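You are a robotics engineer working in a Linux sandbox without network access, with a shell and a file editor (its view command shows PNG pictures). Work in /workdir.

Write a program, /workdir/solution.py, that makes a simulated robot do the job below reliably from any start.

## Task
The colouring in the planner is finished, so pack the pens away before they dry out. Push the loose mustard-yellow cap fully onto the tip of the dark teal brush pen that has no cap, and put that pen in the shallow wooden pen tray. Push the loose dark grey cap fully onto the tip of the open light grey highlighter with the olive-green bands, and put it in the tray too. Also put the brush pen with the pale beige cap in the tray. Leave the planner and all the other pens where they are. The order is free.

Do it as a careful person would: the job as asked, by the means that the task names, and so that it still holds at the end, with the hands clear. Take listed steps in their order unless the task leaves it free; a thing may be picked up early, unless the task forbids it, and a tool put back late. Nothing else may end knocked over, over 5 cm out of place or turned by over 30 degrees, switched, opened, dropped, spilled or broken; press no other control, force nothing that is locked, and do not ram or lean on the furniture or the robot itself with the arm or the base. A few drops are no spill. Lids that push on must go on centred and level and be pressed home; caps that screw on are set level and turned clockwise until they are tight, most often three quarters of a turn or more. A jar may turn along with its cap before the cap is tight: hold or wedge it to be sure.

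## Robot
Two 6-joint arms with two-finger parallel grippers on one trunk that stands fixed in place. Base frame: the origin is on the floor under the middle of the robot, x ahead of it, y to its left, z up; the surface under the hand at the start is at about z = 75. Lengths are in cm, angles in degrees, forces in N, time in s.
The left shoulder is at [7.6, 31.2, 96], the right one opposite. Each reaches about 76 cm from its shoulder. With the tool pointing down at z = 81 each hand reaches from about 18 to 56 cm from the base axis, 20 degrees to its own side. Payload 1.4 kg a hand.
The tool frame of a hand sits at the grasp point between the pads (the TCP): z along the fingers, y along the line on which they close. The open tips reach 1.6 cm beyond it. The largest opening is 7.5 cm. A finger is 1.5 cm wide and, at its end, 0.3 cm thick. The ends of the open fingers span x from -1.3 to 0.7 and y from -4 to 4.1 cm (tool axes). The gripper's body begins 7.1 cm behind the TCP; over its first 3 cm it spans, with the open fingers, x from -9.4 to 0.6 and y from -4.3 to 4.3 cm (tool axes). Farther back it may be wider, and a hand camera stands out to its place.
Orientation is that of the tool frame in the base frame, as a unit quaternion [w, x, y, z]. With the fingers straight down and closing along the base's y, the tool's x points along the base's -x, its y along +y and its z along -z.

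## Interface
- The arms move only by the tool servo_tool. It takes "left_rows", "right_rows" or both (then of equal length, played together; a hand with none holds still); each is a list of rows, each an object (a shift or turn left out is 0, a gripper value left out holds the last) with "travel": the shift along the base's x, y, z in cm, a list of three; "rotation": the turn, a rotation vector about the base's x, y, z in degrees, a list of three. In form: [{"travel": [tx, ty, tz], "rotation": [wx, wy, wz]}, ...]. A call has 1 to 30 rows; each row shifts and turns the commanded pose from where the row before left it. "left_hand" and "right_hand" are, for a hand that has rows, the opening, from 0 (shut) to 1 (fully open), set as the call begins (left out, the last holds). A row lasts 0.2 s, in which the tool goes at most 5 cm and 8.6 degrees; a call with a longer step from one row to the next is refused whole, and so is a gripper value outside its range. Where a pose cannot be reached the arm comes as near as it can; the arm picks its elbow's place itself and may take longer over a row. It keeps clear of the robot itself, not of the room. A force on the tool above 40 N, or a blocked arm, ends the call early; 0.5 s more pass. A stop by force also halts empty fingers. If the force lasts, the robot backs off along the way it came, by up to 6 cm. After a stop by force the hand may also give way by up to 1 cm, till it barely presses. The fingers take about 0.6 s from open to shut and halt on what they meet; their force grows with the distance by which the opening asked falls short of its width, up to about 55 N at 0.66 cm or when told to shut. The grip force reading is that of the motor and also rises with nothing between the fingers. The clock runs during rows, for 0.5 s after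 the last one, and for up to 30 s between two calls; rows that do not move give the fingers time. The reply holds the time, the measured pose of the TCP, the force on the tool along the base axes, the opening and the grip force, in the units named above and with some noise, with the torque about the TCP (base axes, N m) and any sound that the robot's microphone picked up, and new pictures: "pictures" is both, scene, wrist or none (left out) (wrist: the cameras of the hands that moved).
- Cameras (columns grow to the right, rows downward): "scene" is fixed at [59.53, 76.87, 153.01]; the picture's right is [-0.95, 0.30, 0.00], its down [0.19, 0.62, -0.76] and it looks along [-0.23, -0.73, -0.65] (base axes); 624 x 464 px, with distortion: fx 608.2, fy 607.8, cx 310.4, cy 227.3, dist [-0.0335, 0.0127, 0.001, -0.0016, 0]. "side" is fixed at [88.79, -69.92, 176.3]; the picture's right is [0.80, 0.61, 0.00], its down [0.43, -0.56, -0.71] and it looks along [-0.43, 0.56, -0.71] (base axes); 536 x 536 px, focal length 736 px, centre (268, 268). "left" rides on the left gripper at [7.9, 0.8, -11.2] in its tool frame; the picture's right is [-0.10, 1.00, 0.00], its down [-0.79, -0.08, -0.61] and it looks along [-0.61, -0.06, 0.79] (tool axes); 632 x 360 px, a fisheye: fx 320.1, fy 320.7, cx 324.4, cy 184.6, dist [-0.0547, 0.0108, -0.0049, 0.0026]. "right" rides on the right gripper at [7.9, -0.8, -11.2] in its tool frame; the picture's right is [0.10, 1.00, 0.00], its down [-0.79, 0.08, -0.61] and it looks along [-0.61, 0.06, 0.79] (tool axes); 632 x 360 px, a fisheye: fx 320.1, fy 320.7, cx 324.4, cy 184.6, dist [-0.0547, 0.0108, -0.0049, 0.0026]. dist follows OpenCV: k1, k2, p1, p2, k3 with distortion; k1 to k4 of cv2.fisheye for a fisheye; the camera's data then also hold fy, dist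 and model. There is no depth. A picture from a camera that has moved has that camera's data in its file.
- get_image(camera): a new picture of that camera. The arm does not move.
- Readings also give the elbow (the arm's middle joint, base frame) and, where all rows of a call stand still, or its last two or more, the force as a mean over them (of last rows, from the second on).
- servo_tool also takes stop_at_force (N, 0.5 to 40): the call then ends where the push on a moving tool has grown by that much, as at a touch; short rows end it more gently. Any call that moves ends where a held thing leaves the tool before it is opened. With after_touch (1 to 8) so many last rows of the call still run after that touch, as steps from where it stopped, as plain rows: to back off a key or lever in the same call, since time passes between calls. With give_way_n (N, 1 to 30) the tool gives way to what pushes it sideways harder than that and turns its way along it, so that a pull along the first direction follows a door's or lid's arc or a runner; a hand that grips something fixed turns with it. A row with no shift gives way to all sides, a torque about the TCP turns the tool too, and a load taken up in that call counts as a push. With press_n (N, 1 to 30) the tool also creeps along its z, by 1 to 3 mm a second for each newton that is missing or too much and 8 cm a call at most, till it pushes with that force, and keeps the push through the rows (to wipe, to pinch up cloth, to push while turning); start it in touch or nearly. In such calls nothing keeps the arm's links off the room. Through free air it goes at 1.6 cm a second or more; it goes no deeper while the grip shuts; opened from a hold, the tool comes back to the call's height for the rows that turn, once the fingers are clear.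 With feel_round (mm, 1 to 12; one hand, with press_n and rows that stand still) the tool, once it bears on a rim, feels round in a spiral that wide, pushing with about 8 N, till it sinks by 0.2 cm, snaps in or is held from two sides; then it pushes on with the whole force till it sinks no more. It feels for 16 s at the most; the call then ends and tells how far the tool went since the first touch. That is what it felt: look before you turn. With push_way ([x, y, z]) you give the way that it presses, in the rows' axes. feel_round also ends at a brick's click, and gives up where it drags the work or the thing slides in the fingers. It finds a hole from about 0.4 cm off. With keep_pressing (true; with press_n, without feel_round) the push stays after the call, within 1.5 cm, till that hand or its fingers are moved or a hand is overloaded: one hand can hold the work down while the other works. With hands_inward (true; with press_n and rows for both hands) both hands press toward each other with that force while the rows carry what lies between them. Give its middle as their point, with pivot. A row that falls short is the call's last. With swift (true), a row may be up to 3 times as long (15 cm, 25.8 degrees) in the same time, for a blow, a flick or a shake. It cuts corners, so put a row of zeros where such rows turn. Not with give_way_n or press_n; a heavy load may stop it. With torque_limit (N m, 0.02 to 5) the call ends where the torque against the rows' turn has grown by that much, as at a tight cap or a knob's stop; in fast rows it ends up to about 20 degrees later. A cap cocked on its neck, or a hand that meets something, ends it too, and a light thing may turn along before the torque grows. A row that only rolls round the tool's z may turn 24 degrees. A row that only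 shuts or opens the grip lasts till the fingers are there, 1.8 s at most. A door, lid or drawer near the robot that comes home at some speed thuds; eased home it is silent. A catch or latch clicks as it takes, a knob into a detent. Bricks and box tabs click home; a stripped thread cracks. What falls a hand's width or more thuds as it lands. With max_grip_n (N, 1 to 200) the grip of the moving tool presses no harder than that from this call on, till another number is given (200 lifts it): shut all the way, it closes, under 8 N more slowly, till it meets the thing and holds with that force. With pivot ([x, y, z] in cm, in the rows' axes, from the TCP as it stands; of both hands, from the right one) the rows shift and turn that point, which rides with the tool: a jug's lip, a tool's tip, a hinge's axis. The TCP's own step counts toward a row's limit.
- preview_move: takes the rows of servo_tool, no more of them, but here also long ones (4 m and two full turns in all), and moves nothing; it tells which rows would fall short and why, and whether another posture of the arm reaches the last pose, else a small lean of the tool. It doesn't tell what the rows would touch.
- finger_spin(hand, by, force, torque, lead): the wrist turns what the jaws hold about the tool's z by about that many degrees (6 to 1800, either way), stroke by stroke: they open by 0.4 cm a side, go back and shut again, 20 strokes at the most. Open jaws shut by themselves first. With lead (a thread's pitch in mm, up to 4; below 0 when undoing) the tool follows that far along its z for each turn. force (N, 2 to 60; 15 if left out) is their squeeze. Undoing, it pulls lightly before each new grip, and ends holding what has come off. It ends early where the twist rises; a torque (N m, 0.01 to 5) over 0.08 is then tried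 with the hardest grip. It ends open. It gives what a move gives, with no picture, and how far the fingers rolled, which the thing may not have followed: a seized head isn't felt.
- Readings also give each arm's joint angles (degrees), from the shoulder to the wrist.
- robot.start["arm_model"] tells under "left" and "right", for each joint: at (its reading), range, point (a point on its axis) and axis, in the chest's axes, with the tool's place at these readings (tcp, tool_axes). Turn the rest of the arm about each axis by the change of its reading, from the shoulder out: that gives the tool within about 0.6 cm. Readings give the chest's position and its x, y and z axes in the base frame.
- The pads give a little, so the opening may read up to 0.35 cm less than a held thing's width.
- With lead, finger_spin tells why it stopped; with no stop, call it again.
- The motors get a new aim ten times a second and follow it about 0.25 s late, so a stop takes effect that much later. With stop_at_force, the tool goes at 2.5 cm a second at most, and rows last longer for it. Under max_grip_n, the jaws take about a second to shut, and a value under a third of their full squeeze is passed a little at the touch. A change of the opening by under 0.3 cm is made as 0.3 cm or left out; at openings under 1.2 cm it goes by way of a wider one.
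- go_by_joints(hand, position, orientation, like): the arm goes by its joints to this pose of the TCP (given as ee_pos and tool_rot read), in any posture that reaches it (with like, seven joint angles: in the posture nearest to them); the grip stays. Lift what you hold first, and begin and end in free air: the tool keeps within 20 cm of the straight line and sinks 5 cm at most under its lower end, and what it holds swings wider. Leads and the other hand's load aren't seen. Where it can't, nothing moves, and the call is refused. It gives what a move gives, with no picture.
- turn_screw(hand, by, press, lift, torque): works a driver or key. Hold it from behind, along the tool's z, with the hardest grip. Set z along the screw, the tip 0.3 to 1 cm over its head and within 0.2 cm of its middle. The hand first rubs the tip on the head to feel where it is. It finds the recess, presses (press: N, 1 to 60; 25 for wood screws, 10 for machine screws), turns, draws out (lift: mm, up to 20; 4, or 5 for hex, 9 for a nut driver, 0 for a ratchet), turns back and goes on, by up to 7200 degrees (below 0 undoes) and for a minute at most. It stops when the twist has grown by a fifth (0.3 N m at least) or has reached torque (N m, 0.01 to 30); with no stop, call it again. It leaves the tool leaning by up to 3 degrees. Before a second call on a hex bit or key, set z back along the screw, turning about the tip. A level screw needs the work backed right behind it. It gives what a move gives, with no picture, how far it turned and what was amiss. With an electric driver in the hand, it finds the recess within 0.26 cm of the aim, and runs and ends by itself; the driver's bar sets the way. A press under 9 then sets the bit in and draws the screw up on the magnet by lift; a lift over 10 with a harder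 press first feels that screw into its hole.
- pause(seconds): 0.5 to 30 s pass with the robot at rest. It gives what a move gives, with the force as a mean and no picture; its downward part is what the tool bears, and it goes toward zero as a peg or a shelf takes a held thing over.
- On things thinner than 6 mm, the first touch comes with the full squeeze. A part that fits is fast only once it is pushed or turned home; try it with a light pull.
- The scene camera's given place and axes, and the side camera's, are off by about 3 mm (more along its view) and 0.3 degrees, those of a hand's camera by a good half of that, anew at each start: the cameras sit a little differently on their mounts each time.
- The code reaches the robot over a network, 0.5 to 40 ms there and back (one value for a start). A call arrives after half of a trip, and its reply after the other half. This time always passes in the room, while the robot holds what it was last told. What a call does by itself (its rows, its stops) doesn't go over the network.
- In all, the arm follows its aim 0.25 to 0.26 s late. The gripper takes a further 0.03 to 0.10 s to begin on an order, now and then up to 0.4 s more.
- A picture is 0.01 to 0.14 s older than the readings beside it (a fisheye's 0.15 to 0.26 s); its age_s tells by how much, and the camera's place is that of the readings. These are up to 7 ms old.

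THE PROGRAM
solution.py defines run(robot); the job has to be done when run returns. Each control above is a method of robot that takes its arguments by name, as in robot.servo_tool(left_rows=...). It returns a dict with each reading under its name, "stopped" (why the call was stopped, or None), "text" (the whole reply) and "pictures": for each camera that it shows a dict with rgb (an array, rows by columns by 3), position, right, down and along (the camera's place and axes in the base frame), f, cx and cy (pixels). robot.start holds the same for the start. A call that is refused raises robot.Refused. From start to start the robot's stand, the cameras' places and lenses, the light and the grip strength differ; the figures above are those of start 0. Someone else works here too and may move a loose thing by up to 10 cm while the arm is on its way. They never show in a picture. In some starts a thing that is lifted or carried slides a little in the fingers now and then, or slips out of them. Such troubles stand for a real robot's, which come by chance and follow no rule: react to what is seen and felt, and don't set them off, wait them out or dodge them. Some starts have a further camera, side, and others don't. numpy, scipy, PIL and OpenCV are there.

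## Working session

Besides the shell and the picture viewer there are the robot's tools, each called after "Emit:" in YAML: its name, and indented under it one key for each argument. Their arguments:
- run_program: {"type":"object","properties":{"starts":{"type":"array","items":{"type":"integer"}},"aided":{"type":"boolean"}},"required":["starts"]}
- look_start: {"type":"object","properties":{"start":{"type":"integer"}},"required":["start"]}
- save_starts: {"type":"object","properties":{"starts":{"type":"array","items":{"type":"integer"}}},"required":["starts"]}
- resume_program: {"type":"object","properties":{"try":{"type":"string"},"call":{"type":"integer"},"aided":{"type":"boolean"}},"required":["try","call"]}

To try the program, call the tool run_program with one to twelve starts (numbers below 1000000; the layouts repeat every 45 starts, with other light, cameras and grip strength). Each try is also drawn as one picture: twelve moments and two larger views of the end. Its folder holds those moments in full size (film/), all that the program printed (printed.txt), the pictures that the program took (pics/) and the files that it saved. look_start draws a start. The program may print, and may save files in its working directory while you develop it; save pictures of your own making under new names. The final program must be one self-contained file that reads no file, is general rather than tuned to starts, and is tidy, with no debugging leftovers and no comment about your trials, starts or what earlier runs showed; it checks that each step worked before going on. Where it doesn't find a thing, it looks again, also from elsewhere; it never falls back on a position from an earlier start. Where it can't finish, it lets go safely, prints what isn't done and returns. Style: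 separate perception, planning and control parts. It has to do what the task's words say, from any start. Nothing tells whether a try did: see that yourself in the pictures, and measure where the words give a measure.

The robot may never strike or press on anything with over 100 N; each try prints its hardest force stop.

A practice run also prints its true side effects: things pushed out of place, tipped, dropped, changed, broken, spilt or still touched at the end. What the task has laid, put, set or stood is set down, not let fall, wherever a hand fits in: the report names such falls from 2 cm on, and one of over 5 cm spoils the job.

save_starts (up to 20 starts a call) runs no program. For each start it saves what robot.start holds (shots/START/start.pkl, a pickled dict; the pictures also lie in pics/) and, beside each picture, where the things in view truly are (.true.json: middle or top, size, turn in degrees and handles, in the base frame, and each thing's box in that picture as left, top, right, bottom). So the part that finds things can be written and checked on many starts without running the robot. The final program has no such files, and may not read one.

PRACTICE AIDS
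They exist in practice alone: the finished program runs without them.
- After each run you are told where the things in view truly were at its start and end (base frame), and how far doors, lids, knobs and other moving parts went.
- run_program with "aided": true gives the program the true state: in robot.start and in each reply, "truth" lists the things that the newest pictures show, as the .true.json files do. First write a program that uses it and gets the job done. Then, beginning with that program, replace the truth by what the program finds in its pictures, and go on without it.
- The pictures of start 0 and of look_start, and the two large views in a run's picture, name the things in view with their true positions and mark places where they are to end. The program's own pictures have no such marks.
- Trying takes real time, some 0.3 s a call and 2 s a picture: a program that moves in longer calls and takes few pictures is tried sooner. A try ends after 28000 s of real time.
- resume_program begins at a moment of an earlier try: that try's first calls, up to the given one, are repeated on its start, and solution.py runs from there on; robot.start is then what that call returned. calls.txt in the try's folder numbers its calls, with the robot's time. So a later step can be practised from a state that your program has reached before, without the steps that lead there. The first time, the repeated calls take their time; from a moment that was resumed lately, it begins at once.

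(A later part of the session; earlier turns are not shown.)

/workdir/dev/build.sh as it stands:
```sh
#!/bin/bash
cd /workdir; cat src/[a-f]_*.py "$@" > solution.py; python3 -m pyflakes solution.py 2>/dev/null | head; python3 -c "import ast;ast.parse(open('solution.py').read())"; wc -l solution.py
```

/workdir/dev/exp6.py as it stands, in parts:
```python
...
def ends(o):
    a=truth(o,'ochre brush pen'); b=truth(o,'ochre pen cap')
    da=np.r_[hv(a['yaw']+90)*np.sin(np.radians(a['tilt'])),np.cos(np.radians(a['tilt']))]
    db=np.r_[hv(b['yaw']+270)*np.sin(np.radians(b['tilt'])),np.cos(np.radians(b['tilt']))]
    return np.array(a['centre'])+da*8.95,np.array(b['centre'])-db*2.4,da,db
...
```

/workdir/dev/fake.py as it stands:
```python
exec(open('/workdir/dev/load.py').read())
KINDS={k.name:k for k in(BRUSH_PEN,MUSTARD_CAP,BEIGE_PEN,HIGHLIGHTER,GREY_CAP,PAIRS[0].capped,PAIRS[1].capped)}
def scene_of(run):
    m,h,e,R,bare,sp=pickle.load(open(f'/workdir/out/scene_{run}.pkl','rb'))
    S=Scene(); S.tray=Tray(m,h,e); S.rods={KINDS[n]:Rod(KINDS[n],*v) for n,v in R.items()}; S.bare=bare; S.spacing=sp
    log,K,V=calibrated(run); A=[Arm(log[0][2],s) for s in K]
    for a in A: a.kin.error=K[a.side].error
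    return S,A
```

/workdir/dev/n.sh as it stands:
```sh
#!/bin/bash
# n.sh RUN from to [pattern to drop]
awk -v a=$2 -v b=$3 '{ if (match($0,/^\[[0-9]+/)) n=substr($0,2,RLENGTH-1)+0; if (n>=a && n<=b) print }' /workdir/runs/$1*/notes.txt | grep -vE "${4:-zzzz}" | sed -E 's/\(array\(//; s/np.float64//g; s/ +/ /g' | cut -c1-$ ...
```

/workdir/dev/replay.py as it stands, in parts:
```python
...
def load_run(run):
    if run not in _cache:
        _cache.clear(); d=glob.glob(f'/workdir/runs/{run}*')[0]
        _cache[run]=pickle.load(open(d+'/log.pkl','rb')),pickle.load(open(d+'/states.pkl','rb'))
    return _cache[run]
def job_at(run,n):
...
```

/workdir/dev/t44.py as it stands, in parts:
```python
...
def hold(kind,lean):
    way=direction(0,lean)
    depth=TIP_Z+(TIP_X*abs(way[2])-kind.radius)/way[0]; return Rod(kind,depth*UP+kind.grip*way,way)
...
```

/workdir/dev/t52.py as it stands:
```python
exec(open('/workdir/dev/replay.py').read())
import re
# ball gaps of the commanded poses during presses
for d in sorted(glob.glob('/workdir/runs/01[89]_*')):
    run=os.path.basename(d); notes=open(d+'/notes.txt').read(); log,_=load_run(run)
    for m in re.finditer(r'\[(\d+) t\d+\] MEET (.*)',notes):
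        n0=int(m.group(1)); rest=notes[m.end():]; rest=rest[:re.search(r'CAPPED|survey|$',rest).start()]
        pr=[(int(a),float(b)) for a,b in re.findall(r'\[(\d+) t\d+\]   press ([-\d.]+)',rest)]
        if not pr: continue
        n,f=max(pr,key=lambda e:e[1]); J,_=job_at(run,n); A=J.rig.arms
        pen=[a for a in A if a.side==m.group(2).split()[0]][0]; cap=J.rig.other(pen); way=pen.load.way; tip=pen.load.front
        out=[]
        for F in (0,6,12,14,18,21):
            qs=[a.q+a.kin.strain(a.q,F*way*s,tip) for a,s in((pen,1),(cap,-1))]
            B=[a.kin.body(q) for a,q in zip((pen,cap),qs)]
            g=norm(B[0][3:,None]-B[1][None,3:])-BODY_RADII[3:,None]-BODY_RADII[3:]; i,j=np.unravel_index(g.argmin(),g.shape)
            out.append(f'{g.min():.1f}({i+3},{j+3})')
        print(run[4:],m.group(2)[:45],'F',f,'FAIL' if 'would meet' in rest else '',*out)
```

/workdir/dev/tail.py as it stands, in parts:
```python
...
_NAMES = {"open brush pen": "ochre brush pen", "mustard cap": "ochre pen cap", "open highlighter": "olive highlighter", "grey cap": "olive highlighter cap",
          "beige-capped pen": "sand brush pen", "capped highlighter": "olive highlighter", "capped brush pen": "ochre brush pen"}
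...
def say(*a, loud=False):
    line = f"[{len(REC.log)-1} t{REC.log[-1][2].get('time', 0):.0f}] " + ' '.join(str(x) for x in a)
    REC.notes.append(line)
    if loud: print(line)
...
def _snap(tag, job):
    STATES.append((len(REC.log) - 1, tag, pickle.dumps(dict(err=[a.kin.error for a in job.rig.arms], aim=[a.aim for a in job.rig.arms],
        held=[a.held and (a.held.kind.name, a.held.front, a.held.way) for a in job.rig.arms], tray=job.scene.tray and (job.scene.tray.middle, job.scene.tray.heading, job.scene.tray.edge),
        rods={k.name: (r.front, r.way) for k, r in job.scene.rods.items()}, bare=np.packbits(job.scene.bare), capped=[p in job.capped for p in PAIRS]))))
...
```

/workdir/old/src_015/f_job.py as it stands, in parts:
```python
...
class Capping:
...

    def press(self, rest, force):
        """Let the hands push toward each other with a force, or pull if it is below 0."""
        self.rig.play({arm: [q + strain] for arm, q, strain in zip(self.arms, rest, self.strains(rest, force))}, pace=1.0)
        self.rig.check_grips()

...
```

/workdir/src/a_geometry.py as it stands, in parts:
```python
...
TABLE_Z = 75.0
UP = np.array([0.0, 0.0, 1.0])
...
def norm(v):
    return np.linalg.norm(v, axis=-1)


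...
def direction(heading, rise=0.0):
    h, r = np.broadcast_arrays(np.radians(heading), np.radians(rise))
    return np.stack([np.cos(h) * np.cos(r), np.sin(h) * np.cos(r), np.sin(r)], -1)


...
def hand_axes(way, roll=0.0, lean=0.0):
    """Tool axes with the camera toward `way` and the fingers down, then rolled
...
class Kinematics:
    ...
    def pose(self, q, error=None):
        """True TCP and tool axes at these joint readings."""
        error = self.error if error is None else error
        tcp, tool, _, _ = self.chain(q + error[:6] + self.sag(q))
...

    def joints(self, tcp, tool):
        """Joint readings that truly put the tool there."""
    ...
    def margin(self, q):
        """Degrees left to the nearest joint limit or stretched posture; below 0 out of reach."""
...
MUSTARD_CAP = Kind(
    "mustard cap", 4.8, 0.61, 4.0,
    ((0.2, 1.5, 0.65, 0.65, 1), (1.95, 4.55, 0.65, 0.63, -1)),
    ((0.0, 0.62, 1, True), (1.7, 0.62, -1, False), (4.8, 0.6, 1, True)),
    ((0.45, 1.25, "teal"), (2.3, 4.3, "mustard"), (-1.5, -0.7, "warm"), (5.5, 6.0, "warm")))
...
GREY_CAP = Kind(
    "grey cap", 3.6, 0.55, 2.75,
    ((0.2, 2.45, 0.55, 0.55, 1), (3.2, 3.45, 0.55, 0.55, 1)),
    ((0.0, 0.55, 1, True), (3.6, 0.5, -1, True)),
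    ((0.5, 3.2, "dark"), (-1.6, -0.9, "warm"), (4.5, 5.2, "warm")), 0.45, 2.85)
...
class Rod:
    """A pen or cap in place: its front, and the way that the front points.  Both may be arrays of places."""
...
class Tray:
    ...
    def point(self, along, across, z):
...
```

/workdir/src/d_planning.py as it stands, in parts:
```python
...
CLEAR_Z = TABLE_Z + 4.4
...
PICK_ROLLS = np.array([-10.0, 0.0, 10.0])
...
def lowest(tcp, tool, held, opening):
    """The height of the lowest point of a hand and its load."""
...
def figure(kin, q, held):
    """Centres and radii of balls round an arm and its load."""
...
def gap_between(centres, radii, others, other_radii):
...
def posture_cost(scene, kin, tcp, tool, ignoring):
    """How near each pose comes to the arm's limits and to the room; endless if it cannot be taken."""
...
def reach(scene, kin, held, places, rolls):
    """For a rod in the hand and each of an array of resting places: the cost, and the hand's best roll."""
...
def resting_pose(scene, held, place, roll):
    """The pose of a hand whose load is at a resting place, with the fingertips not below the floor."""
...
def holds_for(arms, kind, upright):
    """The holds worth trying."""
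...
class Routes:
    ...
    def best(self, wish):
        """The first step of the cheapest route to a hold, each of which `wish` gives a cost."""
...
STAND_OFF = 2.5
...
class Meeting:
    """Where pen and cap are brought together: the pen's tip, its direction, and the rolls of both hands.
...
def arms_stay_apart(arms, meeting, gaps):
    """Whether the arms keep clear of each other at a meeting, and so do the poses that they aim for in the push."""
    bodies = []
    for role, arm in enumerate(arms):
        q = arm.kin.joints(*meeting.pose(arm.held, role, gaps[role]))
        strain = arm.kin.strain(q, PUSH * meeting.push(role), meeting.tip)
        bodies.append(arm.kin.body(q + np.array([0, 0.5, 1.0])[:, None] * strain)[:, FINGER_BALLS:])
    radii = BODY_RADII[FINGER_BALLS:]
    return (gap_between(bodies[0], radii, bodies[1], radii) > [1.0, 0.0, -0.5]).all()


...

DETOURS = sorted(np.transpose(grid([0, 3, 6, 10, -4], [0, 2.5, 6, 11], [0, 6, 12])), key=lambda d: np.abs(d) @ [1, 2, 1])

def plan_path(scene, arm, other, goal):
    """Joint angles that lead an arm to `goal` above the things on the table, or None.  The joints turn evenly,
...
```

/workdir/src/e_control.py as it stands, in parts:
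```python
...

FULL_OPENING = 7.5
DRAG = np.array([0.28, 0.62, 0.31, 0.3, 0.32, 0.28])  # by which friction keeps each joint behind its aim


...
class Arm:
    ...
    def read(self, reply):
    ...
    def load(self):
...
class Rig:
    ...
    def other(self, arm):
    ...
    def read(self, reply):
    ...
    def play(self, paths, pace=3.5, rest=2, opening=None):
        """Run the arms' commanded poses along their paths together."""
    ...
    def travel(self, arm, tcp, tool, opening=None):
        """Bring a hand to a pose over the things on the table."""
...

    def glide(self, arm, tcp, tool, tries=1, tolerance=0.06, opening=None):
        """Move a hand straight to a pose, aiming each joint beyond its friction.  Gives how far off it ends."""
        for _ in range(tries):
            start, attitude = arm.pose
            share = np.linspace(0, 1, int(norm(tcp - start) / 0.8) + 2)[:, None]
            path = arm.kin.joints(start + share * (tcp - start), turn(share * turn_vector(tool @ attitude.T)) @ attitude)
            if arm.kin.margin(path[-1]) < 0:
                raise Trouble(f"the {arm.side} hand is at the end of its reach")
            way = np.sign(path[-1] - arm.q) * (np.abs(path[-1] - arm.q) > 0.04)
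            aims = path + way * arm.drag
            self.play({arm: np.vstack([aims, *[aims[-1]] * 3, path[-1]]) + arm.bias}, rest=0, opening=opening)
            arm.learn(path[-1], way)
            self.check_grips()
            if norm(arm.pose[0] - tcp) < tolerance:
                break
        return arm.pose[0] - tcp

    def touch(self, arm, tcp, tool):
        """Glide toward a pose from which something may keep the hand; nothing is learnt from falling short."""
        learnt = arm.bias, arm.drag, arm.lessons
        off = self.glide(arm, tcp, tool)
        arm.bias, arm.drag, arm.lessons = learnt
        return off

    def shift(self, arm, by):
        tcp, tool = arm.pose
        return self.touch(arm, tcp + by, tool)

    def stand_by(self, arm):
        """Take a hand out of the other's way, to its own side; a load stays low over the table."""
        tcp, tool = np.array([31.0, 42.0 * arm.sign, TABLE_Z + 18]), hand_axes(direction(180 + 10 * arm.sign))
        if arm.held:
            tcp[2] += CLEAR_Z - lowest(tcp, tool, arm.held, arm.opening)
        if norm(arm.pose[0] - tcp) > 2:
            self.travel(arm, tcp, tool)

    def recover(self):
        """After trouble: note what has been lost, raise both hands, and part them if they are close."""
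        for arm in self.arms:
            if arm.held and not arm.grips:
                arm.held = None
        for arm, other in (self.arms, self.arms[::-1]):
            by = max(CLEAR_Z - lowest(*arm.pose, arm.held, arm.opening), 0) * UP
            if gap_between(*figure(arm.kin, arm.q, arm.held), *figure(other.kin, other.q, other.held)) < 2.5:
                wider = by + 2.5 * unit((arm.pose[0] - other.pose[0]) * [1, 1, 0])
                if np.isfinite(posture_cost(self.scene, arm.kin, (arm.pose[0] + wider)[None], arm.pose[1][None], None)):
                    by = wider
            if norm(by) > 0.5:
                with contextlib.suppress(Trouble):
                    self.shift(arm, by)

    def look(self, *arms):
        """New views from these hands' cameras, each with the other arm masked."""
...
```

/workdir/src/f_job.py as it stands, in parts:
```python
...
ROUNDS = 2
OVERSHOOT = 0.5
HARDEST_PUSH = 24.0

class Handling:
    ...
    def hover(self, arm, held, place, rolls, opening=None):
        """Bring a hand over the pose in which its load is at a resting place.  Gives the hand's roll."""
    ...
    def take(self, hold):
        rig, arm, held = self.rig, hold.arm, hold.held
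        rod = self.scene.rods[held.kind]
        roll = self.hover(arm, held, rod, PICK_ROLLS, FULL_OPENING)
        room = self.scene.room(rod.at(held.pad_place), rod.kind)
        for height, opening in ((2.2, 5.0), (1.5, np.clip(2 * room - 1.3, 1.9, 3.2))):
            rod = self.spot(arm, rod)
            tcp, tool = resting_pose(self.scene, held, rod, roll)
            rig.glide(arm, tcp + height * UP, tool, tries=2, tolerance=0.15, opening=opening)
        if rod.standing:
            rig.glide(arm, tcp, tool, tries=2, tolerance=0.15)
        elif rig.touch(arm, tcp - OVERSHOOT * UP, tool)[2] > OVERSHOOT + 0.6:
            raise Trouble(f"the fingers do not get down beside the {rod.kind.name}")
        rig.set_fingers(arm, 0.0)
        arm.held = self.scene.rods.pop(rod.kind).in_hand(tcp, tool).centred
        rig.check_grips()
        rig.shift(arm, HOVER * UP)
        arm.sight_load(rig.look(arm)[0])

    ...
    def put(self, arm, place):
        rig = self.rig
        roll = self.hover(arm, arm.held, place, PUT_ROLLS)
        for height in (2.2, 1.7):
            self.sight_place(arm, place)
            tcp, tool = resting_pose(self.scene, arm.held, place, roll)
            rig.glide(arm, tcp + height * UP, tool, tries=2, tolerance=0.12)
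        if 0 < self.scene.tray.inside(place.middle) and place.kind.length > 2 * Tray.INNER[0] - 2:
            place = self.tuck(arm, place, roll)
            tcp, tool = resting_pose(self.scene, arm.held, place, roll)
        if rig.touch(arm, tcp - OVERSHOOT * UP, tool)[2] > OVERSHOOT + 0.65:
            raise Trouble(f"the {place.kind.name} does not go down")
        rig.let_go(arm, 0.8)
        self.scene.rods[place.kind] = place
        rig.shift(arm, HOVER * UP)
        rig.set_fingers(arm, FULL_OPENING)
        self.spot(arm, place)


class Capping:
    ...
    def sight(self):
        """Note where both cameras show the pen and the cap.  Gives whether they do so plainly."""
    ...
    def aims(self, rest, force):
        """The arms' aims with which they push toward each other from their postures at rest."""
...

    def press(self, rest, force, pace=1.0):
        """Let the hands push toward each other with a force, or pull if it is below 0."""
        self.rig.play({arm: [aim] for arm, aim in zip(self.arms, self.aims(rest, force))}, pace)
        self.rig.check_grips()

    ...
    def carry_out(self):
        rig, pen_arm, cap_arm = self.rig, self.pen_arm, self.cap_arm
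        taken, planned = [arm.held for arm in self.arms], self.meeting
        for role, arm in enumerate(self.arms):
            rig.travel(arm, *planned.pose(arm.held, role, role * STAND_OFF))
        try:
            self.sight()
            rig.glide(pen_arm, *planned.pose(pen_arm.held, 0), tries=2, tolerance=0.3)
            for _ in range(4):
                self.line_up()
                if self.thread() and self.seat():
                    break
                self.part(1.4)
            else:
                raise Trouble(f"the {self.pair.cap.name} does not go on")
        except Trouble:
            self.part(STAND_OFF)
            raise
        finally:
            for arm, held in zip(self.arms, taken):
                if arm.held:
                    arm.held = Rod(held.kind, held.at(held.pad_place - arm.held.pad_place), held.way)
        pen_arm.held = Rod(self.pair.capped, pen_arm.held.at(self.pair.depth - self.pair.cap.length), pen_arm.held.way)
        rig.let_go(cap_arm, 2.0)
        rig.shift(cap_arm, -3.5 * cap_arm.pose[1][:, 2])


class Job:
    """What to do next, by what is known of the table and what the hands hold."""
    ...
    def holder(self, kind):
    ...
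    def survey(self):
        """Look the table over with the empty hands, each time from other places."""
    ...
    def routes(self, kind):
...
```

```bash
cd /workdir; sed -i "s#glob.glob(f'/workdir/runs/{run}\*')\[0\]#sorted(glob.glob(f'/workdir/runs/{run}*'))[0]#g" dev/replay.py; sed -i 's#/workdir/runs/\$1\*/notes.txt#$(ls -d /workdir/runs/$1* | head -1)/notes.txt#' dev/n.sh; python3 dev/t52.py | sed 's/  */ /g'
```

```text
start0 left [40. -9. 82.] 165.0 0.26 [60. 20.] F 21.5 3.7(7,4) 3.4(7,11) 2.4(7,11) 2.2(7,11) 1.5(4,4) 0.8(4,4)
start0 left [31. -9. 82.] 150.0 0.0 [60. 0.] F 16.0 2.9(14,11) 1.3(4,4) 0.4(4,4) 0.6(4,4) 0.2(4,6) -0.4(4,6)
start1 left [34. 18. 82.] -75.0 0.26 [-30. -60.] F 14.0 6.9(7,3) 7.8(7,5) 7.1(3,3) 6.9(3,3) 6.6(3,5) 6.0(3,5)
start1 left [31. 12. 82.] 30.0 0.0 [ 0. -60.] F 12.0 3.3(3,3) 0.8(3,3) -0.2(3,3) -0.1(3,3) -0.2(5,3) -1.1(5,3)
start10 left [31. 24. 82.] -75.0 0.26 [-20. -60.] F 16.0 8.8(7,3) 9.2(3,3) 7.7(3,3) 7.3(3,3) 6.8(3,3) 6.5(3,3)
start3 left [34. 24. 82.] -75.0 0.26 [-20. -60.] F 16.0 6.3(7,3) 7.5(3,3) 6.2(3,3) 5.9(3,3) 5.7(3,3) 5.5(3,5)
start3 left [ 28. -15. 82.] 150.0 0.0 [60. 0.] F 16.0 3.3(4,4) 0.9(4,4) 0.0(4,4) 0.2(4,4) 0.1(4,6) -0.5(4,6)
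start8 left [31. 24. 82.] -75.0 0.26 [-30. -50.] F 18.0 4.0(7,3) 5.1(7,5) 5.1(3,3) 4.9(3,3) 4.9(3,3) 4.4(3,5)
start8 left [28. 15. 82.] 15.0 -0.26 [-10. -50.] F 14.0 4.1(3,7) 2.7(3,3) 1.2(3,3) 1.1(3,3) 1.1(5,3) 0.1(5,3)
start9 left [31. 21. 82.] -75.0 0.26 [-20. -60.] F 16.0 6.1(7,3) 7.4(7,3) 6.3(3,3) 6.0(3,3) 5.6(3,3) 5.5(3,3)
start9 left [28. -9. 82.] 150.0 0.0 [60. 10.] F 14.0 4.2(4,4) 2.0(4,4) 1.1(4,4) 1.2(4,4) 0.7(4,6) 0.0(4,6)
start10 right [31. -9. 82.] -30.0 0.0 [10. 60.] F 12.0 4.2(4,4) 2.2(4,4) 1.4(4,4) 1.5(4,4) 0.9(6,4) 0.2(6,4)
start11 left [34. 24. 82.] -75.0 0.26 [-20. -60.] F 16.0 6.1(7,3) 7.5(7,3) 6.1(3,3) 5.8(3,3) 5.5(3,3) 5.5(3,5)
start11 left [31. -9. 82.] 150.0 0.0 [60. 10.] F 16.0 4.5(4,4) 2.3(4,4) 1.6(4,4) 1.7(4,4) 1.2(4,6) 0.6(4,6)
start12 left [31. 21. 82.] -60.0 0.26 [-30. -50.] F 16.0 4.0(7,3) 4.9(7,11) 5.1(3,3) 5.2(3,3) 5.2(3,5) 5.2(3,5)
start12 left [31. -9. 82.] 150.0 0.0 [60. 10.] F 16.0 4.6(4,4) 2.4(4,4) 1.5(4,4) 1.6(4,4) 1.2(4,6) 0.5(4,6)
start14 left [31. 24. 82.] -75.0 0.26 [-20. -60.] F 16.0 9.0(7,3) 9.2(3,3) 7.8(3,3) 7.4(3,3) 6.9(3,3) 6.7(3,3)
start14 right [31. -9. 82.] -30.0 0.0 [10. 60.] F 14.0 4.5(4,4) 2.6(4,4) 1.9(4,4) 2.1(4,4) 1.3(6,4) 0.8(6,4)
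start15 left [34. 24. 82.] -75.0 0.26 [-30. -60.] F 18.0 7.1(7,3) 7.8(7,5) 7.1(3,3) 6.9(3,3) 6.5(3,5) 6.0(3,5)
start15 left [28. 15. 82.] 15.0 -0.26 [-10. -50.] F 14.0 4.5(3,7) 2.5(3,3) 0.7(3,3) 0.4(3,3) 0.5(3,3) -0.4(5,3)
start16 left [28. 18. 82.] -75.0 0.26 [-30. -60.] F 16.0 7.1(7,3) 8.0(7,5) 7.5(3,3) 7.3(3,3) 7.0(3,3) 6.7(3,5)
start16 left [31. -9. 82.] 150.0 0.0 [60. 0.] F 16.0 3.1(14,11) 1.0(4,4) -0.1(4,4) -0.1(4,4) -0.1(4,6) -1.0(4,6)
start17 left [31. 21. 82.] -75.0 0.26 [-20. -60.] F 16.0 5.8(7,3) 7.2(7,3) 6.3(3,3) 6.1(3,3) 5.7(3,3) 5.7(3,3)
start17 right [31. 15. 82.] -150.0 0.0 [-60. 0.] F 12.0 FAIL 3.4(3,3) 0.7(3,3) -0.4(3,3) -0.2(3,3) -0.2(3,5) -0.8(3,5)
start17 right [34. -9. 82.] -15.0 0.0 [ 0. 60.] F 16.0 4.4(4,7) 2.3(4,4) 1.5(4,4) 1.7(4,4) 0.5(6,4) 0.0(6,4)
start18 left [31. 24. 82.] -75.0 0.26 [-20. -60.] F 16.0 8.6(7,3) 9.1(3,3) 7.7(3,3) 7.3(3,3) 6.7(3,3) 6.5(3,3)
start18 right [31. -9. 82.] -30.0 0.0 [10. 60.] F 14.0 4.6(4,4) 2.7(4,4) 2.0(4,4) 2.1(4,4) 1.5(6,4) 0.9(6,4)
start19 left [31. 24. 82.] -75.0 0.26 [-30. -60.] F 14.0 6.7(7,3) 7.5(7,5) 6.7(3,3) 6.5(3,3) 6.4(3,5) 5.7(3,5)
start19 left [31. -9. 82.] 150.0 0.0 [60. 10.] F 14.0 4.7(4,4) 2.4(4,4) 1.3(4,4) 1.3(4,4) 1.1(4,6) 0.3(4,6)
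```

```bash
cd /workdir; cat > dev/t53.py <<'EOF'
exec(open('/workdir/dev/replay.py').read())
J,_=job_at('019_start17',206); L,R=J.rig.arms
m=Meeting(np.array([31,12,82.]),direction(-150),(-60,0))
print('pen off',R.pose[0]-m.pose(R.held,0)[0],R.load.front-m.tip)
goal=L.kin.joints(*m.pose(L.held,1,STAND_OFF))
print('gap',gap_between(*figure(L.kin,goal,L.held),*figure(R.kin,R.q,R.held)), plan_path(J.scene,L,R,goal) is not None)
R.q=R.kin.joints(*m.pose(R.held,0))
print('gap',gap_between(*figure(L.kin,goal,L.held),*figure(R.kin,R.q,R.held)), plan_path(J.scene,L,R,goal) is not None)
EOF
python3 dev/t53.py; cat dev/dry.py; W=160 dev/n.sh 019_start13 270 310 'glide|   to|face|load'
```

```text
pen off [-0.98 -0.25 -0.6 ] [-0.99 -0.28 -0.3 ]
gap -0.046706054137860775 False
gap 0.909625977288802 True
# dry run: ideal arms, stubbed vision.  dry.py layout [seed with disturbances]
exec(open('/workdir/dev/fake.py').read())
from types import SimpleNamespace as NS
RUNS=('010_start0','010_start5','010_start6','010_start7')
class World:
    Refused=RuntimeError
    def __init__(s,layout,seed):
        run=RUNS[layout]; fn=f'/workdir/out/start_{run}.pkl'
        if not os.path.exists(fn): pickle.dump({k:v for k,v in pickle.load(open(f'/workdir/runs/{run}/log.pkl','rb'))[0][2].items() if k!='pictures'},open(fn,'wb'))
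        s.start=pickle.load(open(fn,'rb')); m,h,e,R,s.bare,sp=pickle.load(open(f'/workdir/out/scene_{run}.pkl','rb'))
        s.tray=Tray(m,h,e); s.rods={KINDS[n]:Rod(KINDS[n],*v) for n,v in R.items()}; s.arms={k:Arm(s.start,k) for k in('left','right')}
        s.calls=0; s.rng=np.random.default_rng(seed); s.seed=seed; s.worst={}; s.moves=1 if seed else 0; s.slips=2 if seed else 0
        s.cmd={k:a.kin.chain(a.q)[:2] for k,a in s.arms.items()}
    def note(s,k,v):
        if v<s.worst.get(k,(99,))[0]: s.worst[k]=(round(float(v),2),s.calls)
    def servo_tool(s,**k):
        s.calls+=1; o=dict(stopped=None,text='')
        for side,a in s.arms.items():
            if side+'_hand' in k:
                want=k[side+'_hand']*7.5
                if a.held and want>1.3:
                    r=a.load; z=75+0.5*(s.tray.inside(r.middle)>0)
                    if r.kind.name in('grey cap','mustard cap') and s.snapped: pass
                    else: s.rods[r.kind]=Rod(r.kind,np.r_[r.front[:2],z],DOWN) if r.standing else Rod(r.kind,np.r_[r.front[:2],z+r.kind.radius],unit(r.way*[1,1,0]))
                    a.held=None; s.snapped=False
                if want==0 and not a.held:
                    for kind,r in list(s.rods.items()):
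                        if r.distance(a.pose[0]+a.pose[1][:,2])<0.3: a.held=s.rods.pop(kind).in_hand(*a.pose); a.held=JOB.lasthold.held if JOB.lasthold.held.kind is kind else a.held
                a.opening=max(want,2*a.held.kind.radius if a.held else 0)
            tcp,tool=s.cmd[side]
            for r in k.get(side+'_rows',[]):
                assert norm(np.array(r.get('travel',[0,0,0.])))<5 and norm(np.array(r.get('rotation',[0,0,0.])))<8.6
                if r:
                    tcp=tcp+np.array(r['travel']); tool=turn(r['rotation'])@tool; a.q=a.kin.read_joints(tcp,tool)
                    b=a.kin.body(a.q); o2=s.arms['left' if side=='right' else 'right']
                    s.note('plat',(norm(np.maximum(np.maximum(PLATFORM[0]-b,b-PLATFORM[1]),0))-BODY_RADII).min())
                    s.note('arms',gap_between(b[3:],BODY_RADII[3:],o2.kin.body(o2.q)[3:],BODY_RADII[3:])); s.note('margin',a.kin.margin(a.q)); s.note('low',lowest(*a.pose,a.held,a.opening)-75)
            s.cmd[side]=tcp,tool
            if a.held and s.slips and len(k.get(side+'_rows',[]))>8 and s.rng.random()<0.06:
                r=a.load; way=unit(r.way*[1,1,0]); r=Rod(r.kind,np.r_[r.front[:2],75+r.kind.radius],way)
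                if JOB.scene.room(r.spine(),r.kind).min()>1:
                    print('   SLIP',r.kind.name,r.middle); s.rods[r.kind]=r; a.held=None; a.opening=0; s.slips-=1; o['stopped']='left the tool'
            o[side+'_ee_pos']=tcp; o[side+'_tool_rot']=np.roll(Rotation.from_matrix(tool).as_quat(),1); o[side+'_grip_width']=a.opening
        return o
    snapped=False
DRAG=np.zeros(6)
def look(s,*arms): W.calls+=1; s.check_grips(); return [NS(tcp=a.pose[0],tool=a.pose[1],arm=a,hide_balls=lambda *x:0) for a in arms]
Rig.look=look
calibrate=lambda v:1000
def TableMap(views): return NS(views=views,find_tray=lambda:Tray(W.tray.middle,W.tray.heading,W.tray.edge),find=lambda k,t:(W.rods.get(k),1.0*(k in W.rods)),shows=lambda r:True,seen=np.ones_like(W.bare),bare=W.bare)
def recognise(rod,views):
    t=W.rods.get(rod.kind)
    return (t,1.0) if t is not None and norm(t.middle-rod.middle)<1.2 else (rod,0.0)
Scene.settled=lambda s,r,v:r
fit_held=lambda h,v:Fit(h.carried(v.tcp,v.tool),1,np.array([2.]),2)
fit_facing=lambda h,v,o,c:Fit(h.carried(v.tcp,v.tool),1,np.array([2.,2]),0)
Scene.tray_stays=lambda s,v:True; is_bare=lambda v,p:True
def press(s,rest,f,*a):
    W.calls+=1
    if f>=14 and not W.snapped:
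        s.rig.heard.append('snap'); W.snapped=True; a=W.arms[s.pen_arm.side]; a.held=Rod(s.pair.capped,a.held.at(s.pair.depth-s.pair.cap.length),a.held.way)
Capping.press=press
def pre(cls,name,f):
    g=getattr(cls,name); setattr(cls,name,lambda *a,**k:(f(*a,**k),g(*a,**k))[1])
def on_take(s,h):
    JOB.lasthold=h; r=s.scene.rods[h.held.kind]; print(W.calls,'take',h.held.kind.name,h.arm.side,f'back {h.held.pad_place:.1f}',h.held.way,'at',r.middle)
    if W.moves and W.rng.random()<0.3:
        for _ in range(50):
            d=direction(W.rng.uniform(0,360))*W.rng.uniform(4,10); m=Rod(r.kind,r.front+d,r.way)
            if s.scene.room(m.spine(),r.kind).min()>1.5 and m.middle[0]<r.middle[0]+3: W.rods[r.kind]=m; W.moves-=1; print('   MOVED',d); break
pre(Handling,'take',on_take)
pre(Handling,'put',lambda s,a,p:print(W.calls,'put',a.side,p.middle,heading_of(p.way).round()))
pre(Capping,'carry_out',lambda s:print(W.calls,'meet',s.pen_arm.side,s.meeting.tip,heading_of(s.meeting.way).round(),s.meeting.way[2].round(2),np.array(s.meeting.rolls),[np.abs(a.kin.strain(a.kin.joints(*s.meeting.pose(a.held,r)),15*s.meeting.push(r),s.meeting.tip)).max().round() for r,a in enumerate(s.arms)]))
pre(Job,'work',lambda s:globals().__setitem__('JOB',s))
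for spec in sys.argv[1:]:
    lay,seed=(list(map(int,spec.split(':')))+[0])[:2]; W=World(lay,seed); t=time.time(); print('== layout',lay,'seed',seed); run(W); print('calls',W.calls,W.worst,'cpu',round(time.time()-t))
[270 t568] SIGHT True gap 1.28 miss 0.13 skew 0.3
[273 t572] SIGHT True gap 0.59 miss 0.03 skew 0.2
[278 t580] SIGHT True gap -0.15 miss 0.40 skew 1.7
[278 t580] THREADED False gap -0.15 miss 0.40 skew 1.7
[279 t582] TROUBLE the grey cap does not go on
[282 t588] survey Tray(middle=array([32.95, -5.08]), heading=(-0.10397660439764222), edge=(-2.300000000000035)) 
 beige-capped pen mid [58.04 10.82 75.5 ] hd -23.9 rise -0.0 
 open brush pen mid [49.13 15.91 75.5 ] hd -0.0 rise -0.0 
 mustard cap mid [37.52 22.89 75.61] hd 4.0 rise -0.0
[282 t588] PUT left open highlighter mid [50. 24. 75.55] hd 160.0 rise 0.0
[282 t588] TROUBLE the right hand has no free way
[282 t588] survey Tray(middle=array([32.95, -5.08]), heading=(-0.10397660439764222), edge=(-2.300000000000035)) 
 beige-capped pen mid [58.04 10.82 75.5 ] hd -23.9 rise -0.0 
 open brush pen mid [49.13 15.91 75.5 ] hd -0.0 rise -0.0 
 mustard cap mid [37.52 22.89 75.61] hd 4.0 rise -0.0
[282 t588] PUT left open highlighter mid [50. 24. 75.55] hd -160.0 rise 0.0
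[282 t588] TROUBLE the right hand has no free way
[282 t588] survey Tray(middle=array([32.95, -5.08]), heading=(-0.10397660439764222), edge=(-2.300000000000035)) 
 beige-capped pen mid [58.04 10.82 75.5 ] hd -23.9 rise -0.0 
 open brush pen mid [49.13 15.91 75.5 ] hd -0.0 rise -0.0 
 mustard cap mid [37.52 22.89 75.61] hd 4.0 rise -0.0
[282 t588] PUT left open highlighter mid [48. 26. 75.55] hd 160.0 rise 0.0
[282 t588] TROUBLE the right hand has no free way
[282 t588] survey Tray(middle=array([32.95, -5.08]), heading=(-0.10397660439764222), edge=(-2.300000000000035)) 
 beige-capped pen mid [58.04 10.82 75.5 ] hd -23.9 rise -0.0 
 open brush pen mid [49.13 15.91 75.5 ] hd -0.0 rise -0.0 
 mustard cap mid [37.52 22.89 75.61] hd 4.0 rise -0.0
[282 t588] PUT left open highlighter mid [50. 24. 75.55] hd -140.0 rise 0.0
[282 t588] TROUBLE the right hand has no free way
[282 t588] survey Tray(middle=array([32.95, -5.08]), heading=(-0.10397660439764222), edge=(-2.300000000000035)) 
 beige-capped pen mid [58.04 10.82 75.5 ] hd -23.9 rise -0.0 
 open brush pen mid [49.13 15.91 75.5 ] hd -0.0 rise -0.0 
 mustard cap mid [37.52 22.89 75.61] hd 4.0 rise -0.0
[282 t588] PUT left open highlighter mid [50. 24. 75.55] hd 160.0 rise 0.0
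[282 t588] TROUBLE the right hand has no free way
[282 t588] survey Tray(middle=array([32.95, -5.08]), heading=(-0.10397660439764222), edge=(-2.300000000000035)) 
 beige-capped pen mid [58.04 10.82 75.5 ] hd -23.9 rise -0.0 
 open brush pen mid [49.13 15.91 75.5 ] hd -0.0 rise -0.0 
 mustard cap mid [37.52 22.89 75.61] hd 4.0 rise -0.0
[282 t588] PUT left open highlighter mid [50. 24. 75.55] hd -160.0 rise 0.0
[282 t588] TROUBLE the right hand has no free way
[282 t588] survey Tray(middle=array([32.95, -5.08]), heading=(-0.10397660439764222), edge=(-2.300000000000035)) 
 beige-capped pen mid [58.04 10.82 75.5 ] hd -23.9 rise -0.0 
 open brush pen mid [49.13 15.91 75.5 ] hd -0.0 rise -0.0 
 mustard cap mid [37.52 22.89 75.61] hd 4.0 rise -0.0
[282 t588] PUT left open highlighter mid [50. 24. 75.55] hd -160.0 rise 0.0
[282 t588] TROUBLE the right hand has no free way
[282 t588] survey Tray(middle=array([32.95, -5.08]), heading=(-0.10397660439764222), edge=(-2.300000000000035)) 
 beige-capped pen mid [58.04 10.82 75.5 ] hd -23.9 rise -0.0 
 open brush pen mid [49.13 15.91 75.5 ] hd -0.0 rise -0.0 
 mustard cap mid [37.52 22.89 75.61] hd 4.0 rise -0.0
[282 t588] PUT left open highlighter mid [50. 24. 75.55] hd -160.0 rise 0.0
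[282 t588] TROUBLE the right hand has no free way
[282 t588] survey Tray(middle=array([32.95, -5.08]), heading=(-0.10397660439764222), edge=(-2.300000000000035)) 
 beige-capped pen mid [58.04 10.82 75.5 ] hd -23.9 rise -0.0 
 open brush pen mid [49.13 15.91 75.5 ] hd -0.0 rise -0.0 
 mustard cap mid [37.52 22.89 75.61] hd 4.0 rise -0.0
[282 t588] PUT left open highlighter mid [50. 24. 75.55] hd 160.0 rise 0.0
[282 t588] TROUBLE the right hand has no free way
[282 t588] survey Tray(middle=array([32.95, -5.08]), heading=(-0.10397660439764222), edge=(-2.300000000000035)) 
 beige-capped pen mid [58.04 10.82 75.5 ] hd -23.9 rise -0.0 
 open brush pen mid [49.13 15.91 75.5 ] hd -0.0 rise -0.0 
 mustard cap mid [37.52 22.89 75.61] hd 4.0 rise -0.0
[282 t588] PUT left open highlighter mid [46. 26. 75.55] hd 140.0 rise 0.0
[282 t588] TROUBLE the right hand has no free way
[282 t588] survey Tray(middle=array([32.95, -5.08]), heading=(-0.10397660439764222), edge=(-2.300000000000035)) 
 beige-capped pen mid [58.04 10.82 75.5 ] hd -23.9 rise -0.0 
 open brush pen mid [49.13 15.91 75.5 ] hd -0.0 rise -0.0 
 mustard cap mid [37.52 22.89 75.61] hd 4.0 rise -0.0
[282 t588] PUT left open highlighter mid [50. 26. 75.55] hd 180.0 rise 0.0
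[282 t588] TROUBLE the right hand has no free way
[282 t588] survey Tray(middle=array([32.95, -5.08]), heading=(-0.10397660439764222), edge=(-2.300000000000035)) 
 beige-capped pen mid [58.04 10.82 75.5 ] hd -23.9 rise -0.0 
 open brush pen mid [49.13 15.91 75.5 ] hd -0.0 rise -0.0 
 mustard cap mid [37.52 22.89 75.61] hd 4.0 rise -0.0
[282 t588] PUT left open highlighter mid [50. 24. 75.55] hd -160.0 rise 0.0
[282 t588] TROUBLE the right hand has no free way
[282 t588] survey Tray(middle=array([32.95, -5.08]), heading=(-0.10397660439764222), edge=(-2.300000000000035)) 
 beige-capped pen mid [58.04 10.82 75.5 ] hd -23.9 rise -0.0 
 open brush pen mid [49.13 15.91 75.5 ] hd -0.0 rise -0.0 
 mustard cap mid [37.52 22.89 75.61] hd 4.0 rise -0.0
[282 t588] PUT right grey cap mid [ 30. -12. 76.05] hd 160.0 rise 0.0
[294 t620] spot grey cap mid [ 29.71 -12.36 76.05] hd 164.3 rise -0.0 sure 0.39 moved [-0.29 -0.36 0. ] T [ 29.7, -12. , 76.1]), -106.0, 91)
[308 t653] survey Tray(middle=array([32.87, -5.09]), heading=(0.15299127418751302), edge=(-2.300000000000035)) 
 beige-capped pen mid [58.06 10.79 75.5 ] hd -23.5 rise -0.0 
 open brush pen mid [49.14 15.91 75.5 ] hd 0.1 rise -0.0 
 grey cap mid [ 29.69 -12.33 76.05] hd 164.6 rise 0.0 
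 mustard cap mid [37.51 22.91 75.61] hd 4.8 rise -0.0
```

```bash
cd /workdir; python3 - <<'EOF'
p='src/d_planning.py'; s=open(p).read()
s=s.replace("np.array([0, 0.5, 1.0])[:, None] * strain)","np.array([0, 0.65, 1.0])[:, None] * strain)").replace("> [1.0, 0.0, -0.5]).all()","> [1.0, 0.6, 0.2]).all()")
s=s.replace('''DETOURS = sorted(''','''def waiting_pose(arm):
    """A pose at the arm's own side, out of the other's way; a load stays low over the table."""
    tcp, tool = np.array([31.0, 42.0 * arm.sign, TABLE_Z + 18]), hand_axes(direction(180 + 10 * arm.sign))
    if arm.held:
        tcp[2] += CLEAR_Z - lowest(tcp, tool, arm.held, arm.opening)
    return tcp, tool


DETOURS = sorted(''')
open(p,'w').write(s)
p='src/e_control.py'; s=open(p).read()
a=s.index('    def stand_by'); b=s.index('    def recover')
s=s[:a]+'''    def stand_by(self, arm):
        """Take a hand to its waiting pose; if the other hand bars the way, that one goes first."""
        other, (tcp, tool) = self.other(arm), waiting_pose(arm)
        if norm(arm.pose[0] - tcp) > 2:
            if plan_path(self.scene, arm, other, arm.kin.joints(tcp, tool)) is None:
                self.travel(other, *waiting_pose(other))
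            self.travel(arm, tcp, tool)

'''+s[b:]
s=s.replace("other.held)) < 2.5:","other.held)) < 4:")
s=s.replace('''    def glide(self, arm, tcp, tool, tries=1, tolerance=0.06, opening=None):
        """Move a hand straight to a pose, aiming each joint beyond its friction.  Gives how far off it ends."""''','''    def glide(self, arm, tcp, tool, tries=1, tolerance=0.06, opening=None, pace=0.8):
        """Move a hand straight to a pose, aiming each joint beyond its friction.  Gives how far off it ends."""''')
s=s.replace("int(norm(tcp - start) / 0.8) + 2","int(norm(tcp - start) / pace) + 2")
s=s.replace('''    def touch(self, arm, tcp, tool):''','''    def touch(self, arm, tcp, tool, pace=0.8):''').replace("off = self.glide(arm, tcp, tool)","off = self.glide(arm, tcp, tool, pace=pace)")
s=s.replace('''    def shift(self, arm, by):''','''    def land(self, arm, tcp, tool):
        """Lower a hand gently till it bears on something at about this pose.  Gives how far above that it stays."""
        return self.touch(arm, tcp - OVERSHOOT * UP, tool, pace=0.3)[2] - OVERSHOOT

    def shift(self, arm, by):''')
s=s.replace("FULL_OPENING = 7.5\n","FULL_OPENING = 7.5\nOVERSHOOT = 0.5\n")
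open(p,'w').write(s)
p='src/f_job.py'; s=open(p).read()
s=s.replace("OVERSHOOT = 0.5\n","")
s=s.replace("rig.touch(arm, tcp - OVERSHOOT * UP, tool)[2] > OVERSHOOT + 0.65","rig.land(arm, tcp, tool) > 0.65").replace("rig.touch(arm, tcp - OVERSHOOT * UP, tool)[2] > OVERSHOOT + 0.6","rig.land(arm, tcp, tool) > 0.6")
s=s.replace('''        taken, planned = [arm.held for arm in self.arms], self.meeting
        for role, arm in enumerate(self.arms):
            rig.travel(arm, *planned.pose(arm.held, role, role * STAND_OFF))
        try:
            self.sight()
            rig.glide(pen_arm, *planned.pose(pen_arm.held, 0), tries=2, tolerance=0.3)
''','''        taken = [arm.held for arm in self.arms]
        rig.travel(pen_arm, *self.meeting.pose(pen_arm.held, 0))
        rig.glide(pen_arm, *self.meeting.pose(pen_arm.held, 0), tries=2, tolerance=0.3)
        rig.travel(cap_arm, *self.meeting.pose(cap_arm.held, 1, STAND_OFF))
        try:
            self.sight()
''')
s=s.replace("    def press(self, rest, force, pace=1.0):","    def press(self, rest, force):").replace("self.aims(rest, force))}, pace)","self.aims(rest, force))}, pace=1.0)")
open(p,'w').write(s)
EOF
cat > dev/t53.py <<'EOF'
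exec(open('/workdir/dev/replay.py').read())
J,_=job_at('019_start13',282); L,R=J.rig.arms
print(gap_between(*figure(L.kin,L.q,L.held),*figure(R.kin,R.q,R.held)),L.pose[0],R.pose[0])
for a,o in((L,R),(R,L)): print(a.side,plan_path(J.scene,a,o,a.kin.joints(*waiting_pose(a))) is not None)
EOF
python3 dev/t53.py; (python3 dev/dry.py 0 1 > out/d1.txt 2>&1 &); python3 dev/dry.py 2 3 2>&1 | grep -E "==|meet|calls|Trouble|done|All"; sleep 10; grep -E "==|meet|calls|Trouble|done|All" out/d1.txt
```

```text
3.0143327431837035 [ 37.8  -17.17  82.28] [29.04 -9.74 83.74]
left True
right False
== layout 2 seed 0
69 meet left [31. 24. 82.] -75.0 0.26 [-20. -60.] [np.float64(14.0), np.float64(7.0)]
165 meet right [31. -9. 82.] -30.0 0.0 [10. 60.] [np.float64(15.0), np.float64(14.0)]
All three pens lie capped in the tray.
calls 260 {'plat': (0.47, 226), 'arms': (4.97, 192), 'margin': (2.58, 2), 'low': (-0.69, 162)} cpu 21
== layout 3 seed 0
68 meet left [34. 24. 82.] -75.0 0.26 [-20. -60.] [np.float64(15.0), np.float64(7.0)]
164 meet left [31. -9. 82.] 150.0 0.0 [60. 10.] [np.float64(14.0), np.float64(15.0)]
All three pens lie capped in the tray.
calls 261 {'plat': (1.55, 238), 'arms': (4.96, 194), 'margin': (9.68, 1), 'low': (-0.67, 151)} cpu 21
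== layout 0 seed 0
68 meet left [28. 18. 82.] -75.0 0.26 [-30. -60.] [np.float64(15.0), np.float64(7.0)]
164 meet left [31. -9. 82.] 150.0 0.0 [60. 10.] [np.float64(14.0), np.float64(15.0)]
All three pens lie capped in the tray.
calls 260 {'plat': (1.14, 223), 'arms': (4.98, 192), 'margin': (3.32, 1), 'low': (-0.66, 151)} cpu 20
== layout 1 seed 0
68 meet left [31. 21. 82.] -75.0 0.26 [-20. -60.] [np.float64(15.0), np.float64(7.0)]
164 meet left [31. -9. 82.] 150.0 0.0 [60. 10.] [np.float64(14.0), np.float64(15.0)]
All three pens lie capped in the tray.
calls 260 {'plat': (0.61, 226), 'arms': (4.92, 182), 'margin': (8.01, 2), 'low': (-0.53, 163)} cpu 21
```

```bash
cd /workdir; cp -r src old/src_020; cat > dev/exp_drop.py <<'EOF'

# experiment: let both caps go over the tray's own row of pens, then look
def drop_over(job, arm, point, rng):
    rig = job.rig
    tcp, tool = waiting_pose(arm)
    way = direction(rng.uniform(0, 360))
    for _ in range(200):
        tool = hand_axes(direction(rng.uniform(0, 360)), rng.uniform(-10, 10), rng.uniform(-10, 10))
        tcp = np.r_[point[:2], 85.0]; tcp[2] += CLEAR_Z + 0.5 - lowest(tcp, tool, arm.held, arm.opening)
        way = direction(rng.choice([-90, 90]) + rng.uniform(-30, 30))
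        if min(arm.kin.margin(arm.kin.joints(tcp + k * way, tool)) for k in (-6, 6)) > 12 and np.isfinite(posture_cost(job.scene, arm.kin, tcp[None], tool[None], None)): break
    rig.stand_by(rig.other(arm)); rig.travel(arm, tcp - 3 * way, tool)
    path = arm.kin.joints(tcp + np.array([-1.0, 1.5, 4, 6])[:, None] * way, np.array([tool] * 4))
    arm.held = None
    rig.play({arm: path}, opening=3.0); rig.play({arm: [arm.aim]}, rest=6)
def _run(robot):
    job = Job(robot); job.survey(); rng = np.random.default_rng(int(abs(robot.start['right_ee_pos'][0] * 1000)))
    for kind in (GREY_CAP, MUSTARD_CAP):
        job.handling.take(job.routes(kind).best(lambda h: 0).hold)
        arm = job.holder(kind); p = job.scene.tray.point(rng.uniform(-7, 7), rng.uniform(1, 8), 0); say('DROP', kind.name, p)
        drop_over(job, arm, p, rng)
    job.survey()
    for kind in (GREY_CAP, MUSTARD_CAP):
        t = [t for l in REC.log[-12:] for t in l[2].get('truth', []) if t['name'] == _NAMES[kind.name] and 'centre' in t]
        say('LANDED', kind.name, t and t[-1], loud=True)
        if not t: continue
        t = t[-1]; way = direction(t['yaw'] + 90); rod = Rod(kind, np.array(t['centre']) + way * kind.length / 2, way)
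        holds = list(holds_for(job.rig.arms, kind, False)); hold = min(holds, key=lambda h: h.cost + reach(job.scene, h.arm.kin, h.held, rod.as_array, PICK_ROLLS)[0][0] * 0.1)
        try:
            roll = job.handling.hover(hold.arm, hold.held, rod, PICK_ROLLS, FULL_OPENING); job.rig.look(hold.arm); say('CLOSE', kind.name)
            tcp, tool = resting_pose(job.scene, hold.held, rod, roll); job.rig.glide(hold.arm, tcp + 2.2 * UP, tool, opening=5.0); job.rig.look(hold.arm); say('CLOSE', kind.name)
            job.rig.shift(hold.arm, 2 * UP)
        except Trouble: pass
    _snap('end', job)
EOF
dev/build.sh dev/tail.py dev/exp_drop.py
```

```text
2081 solution.py
```

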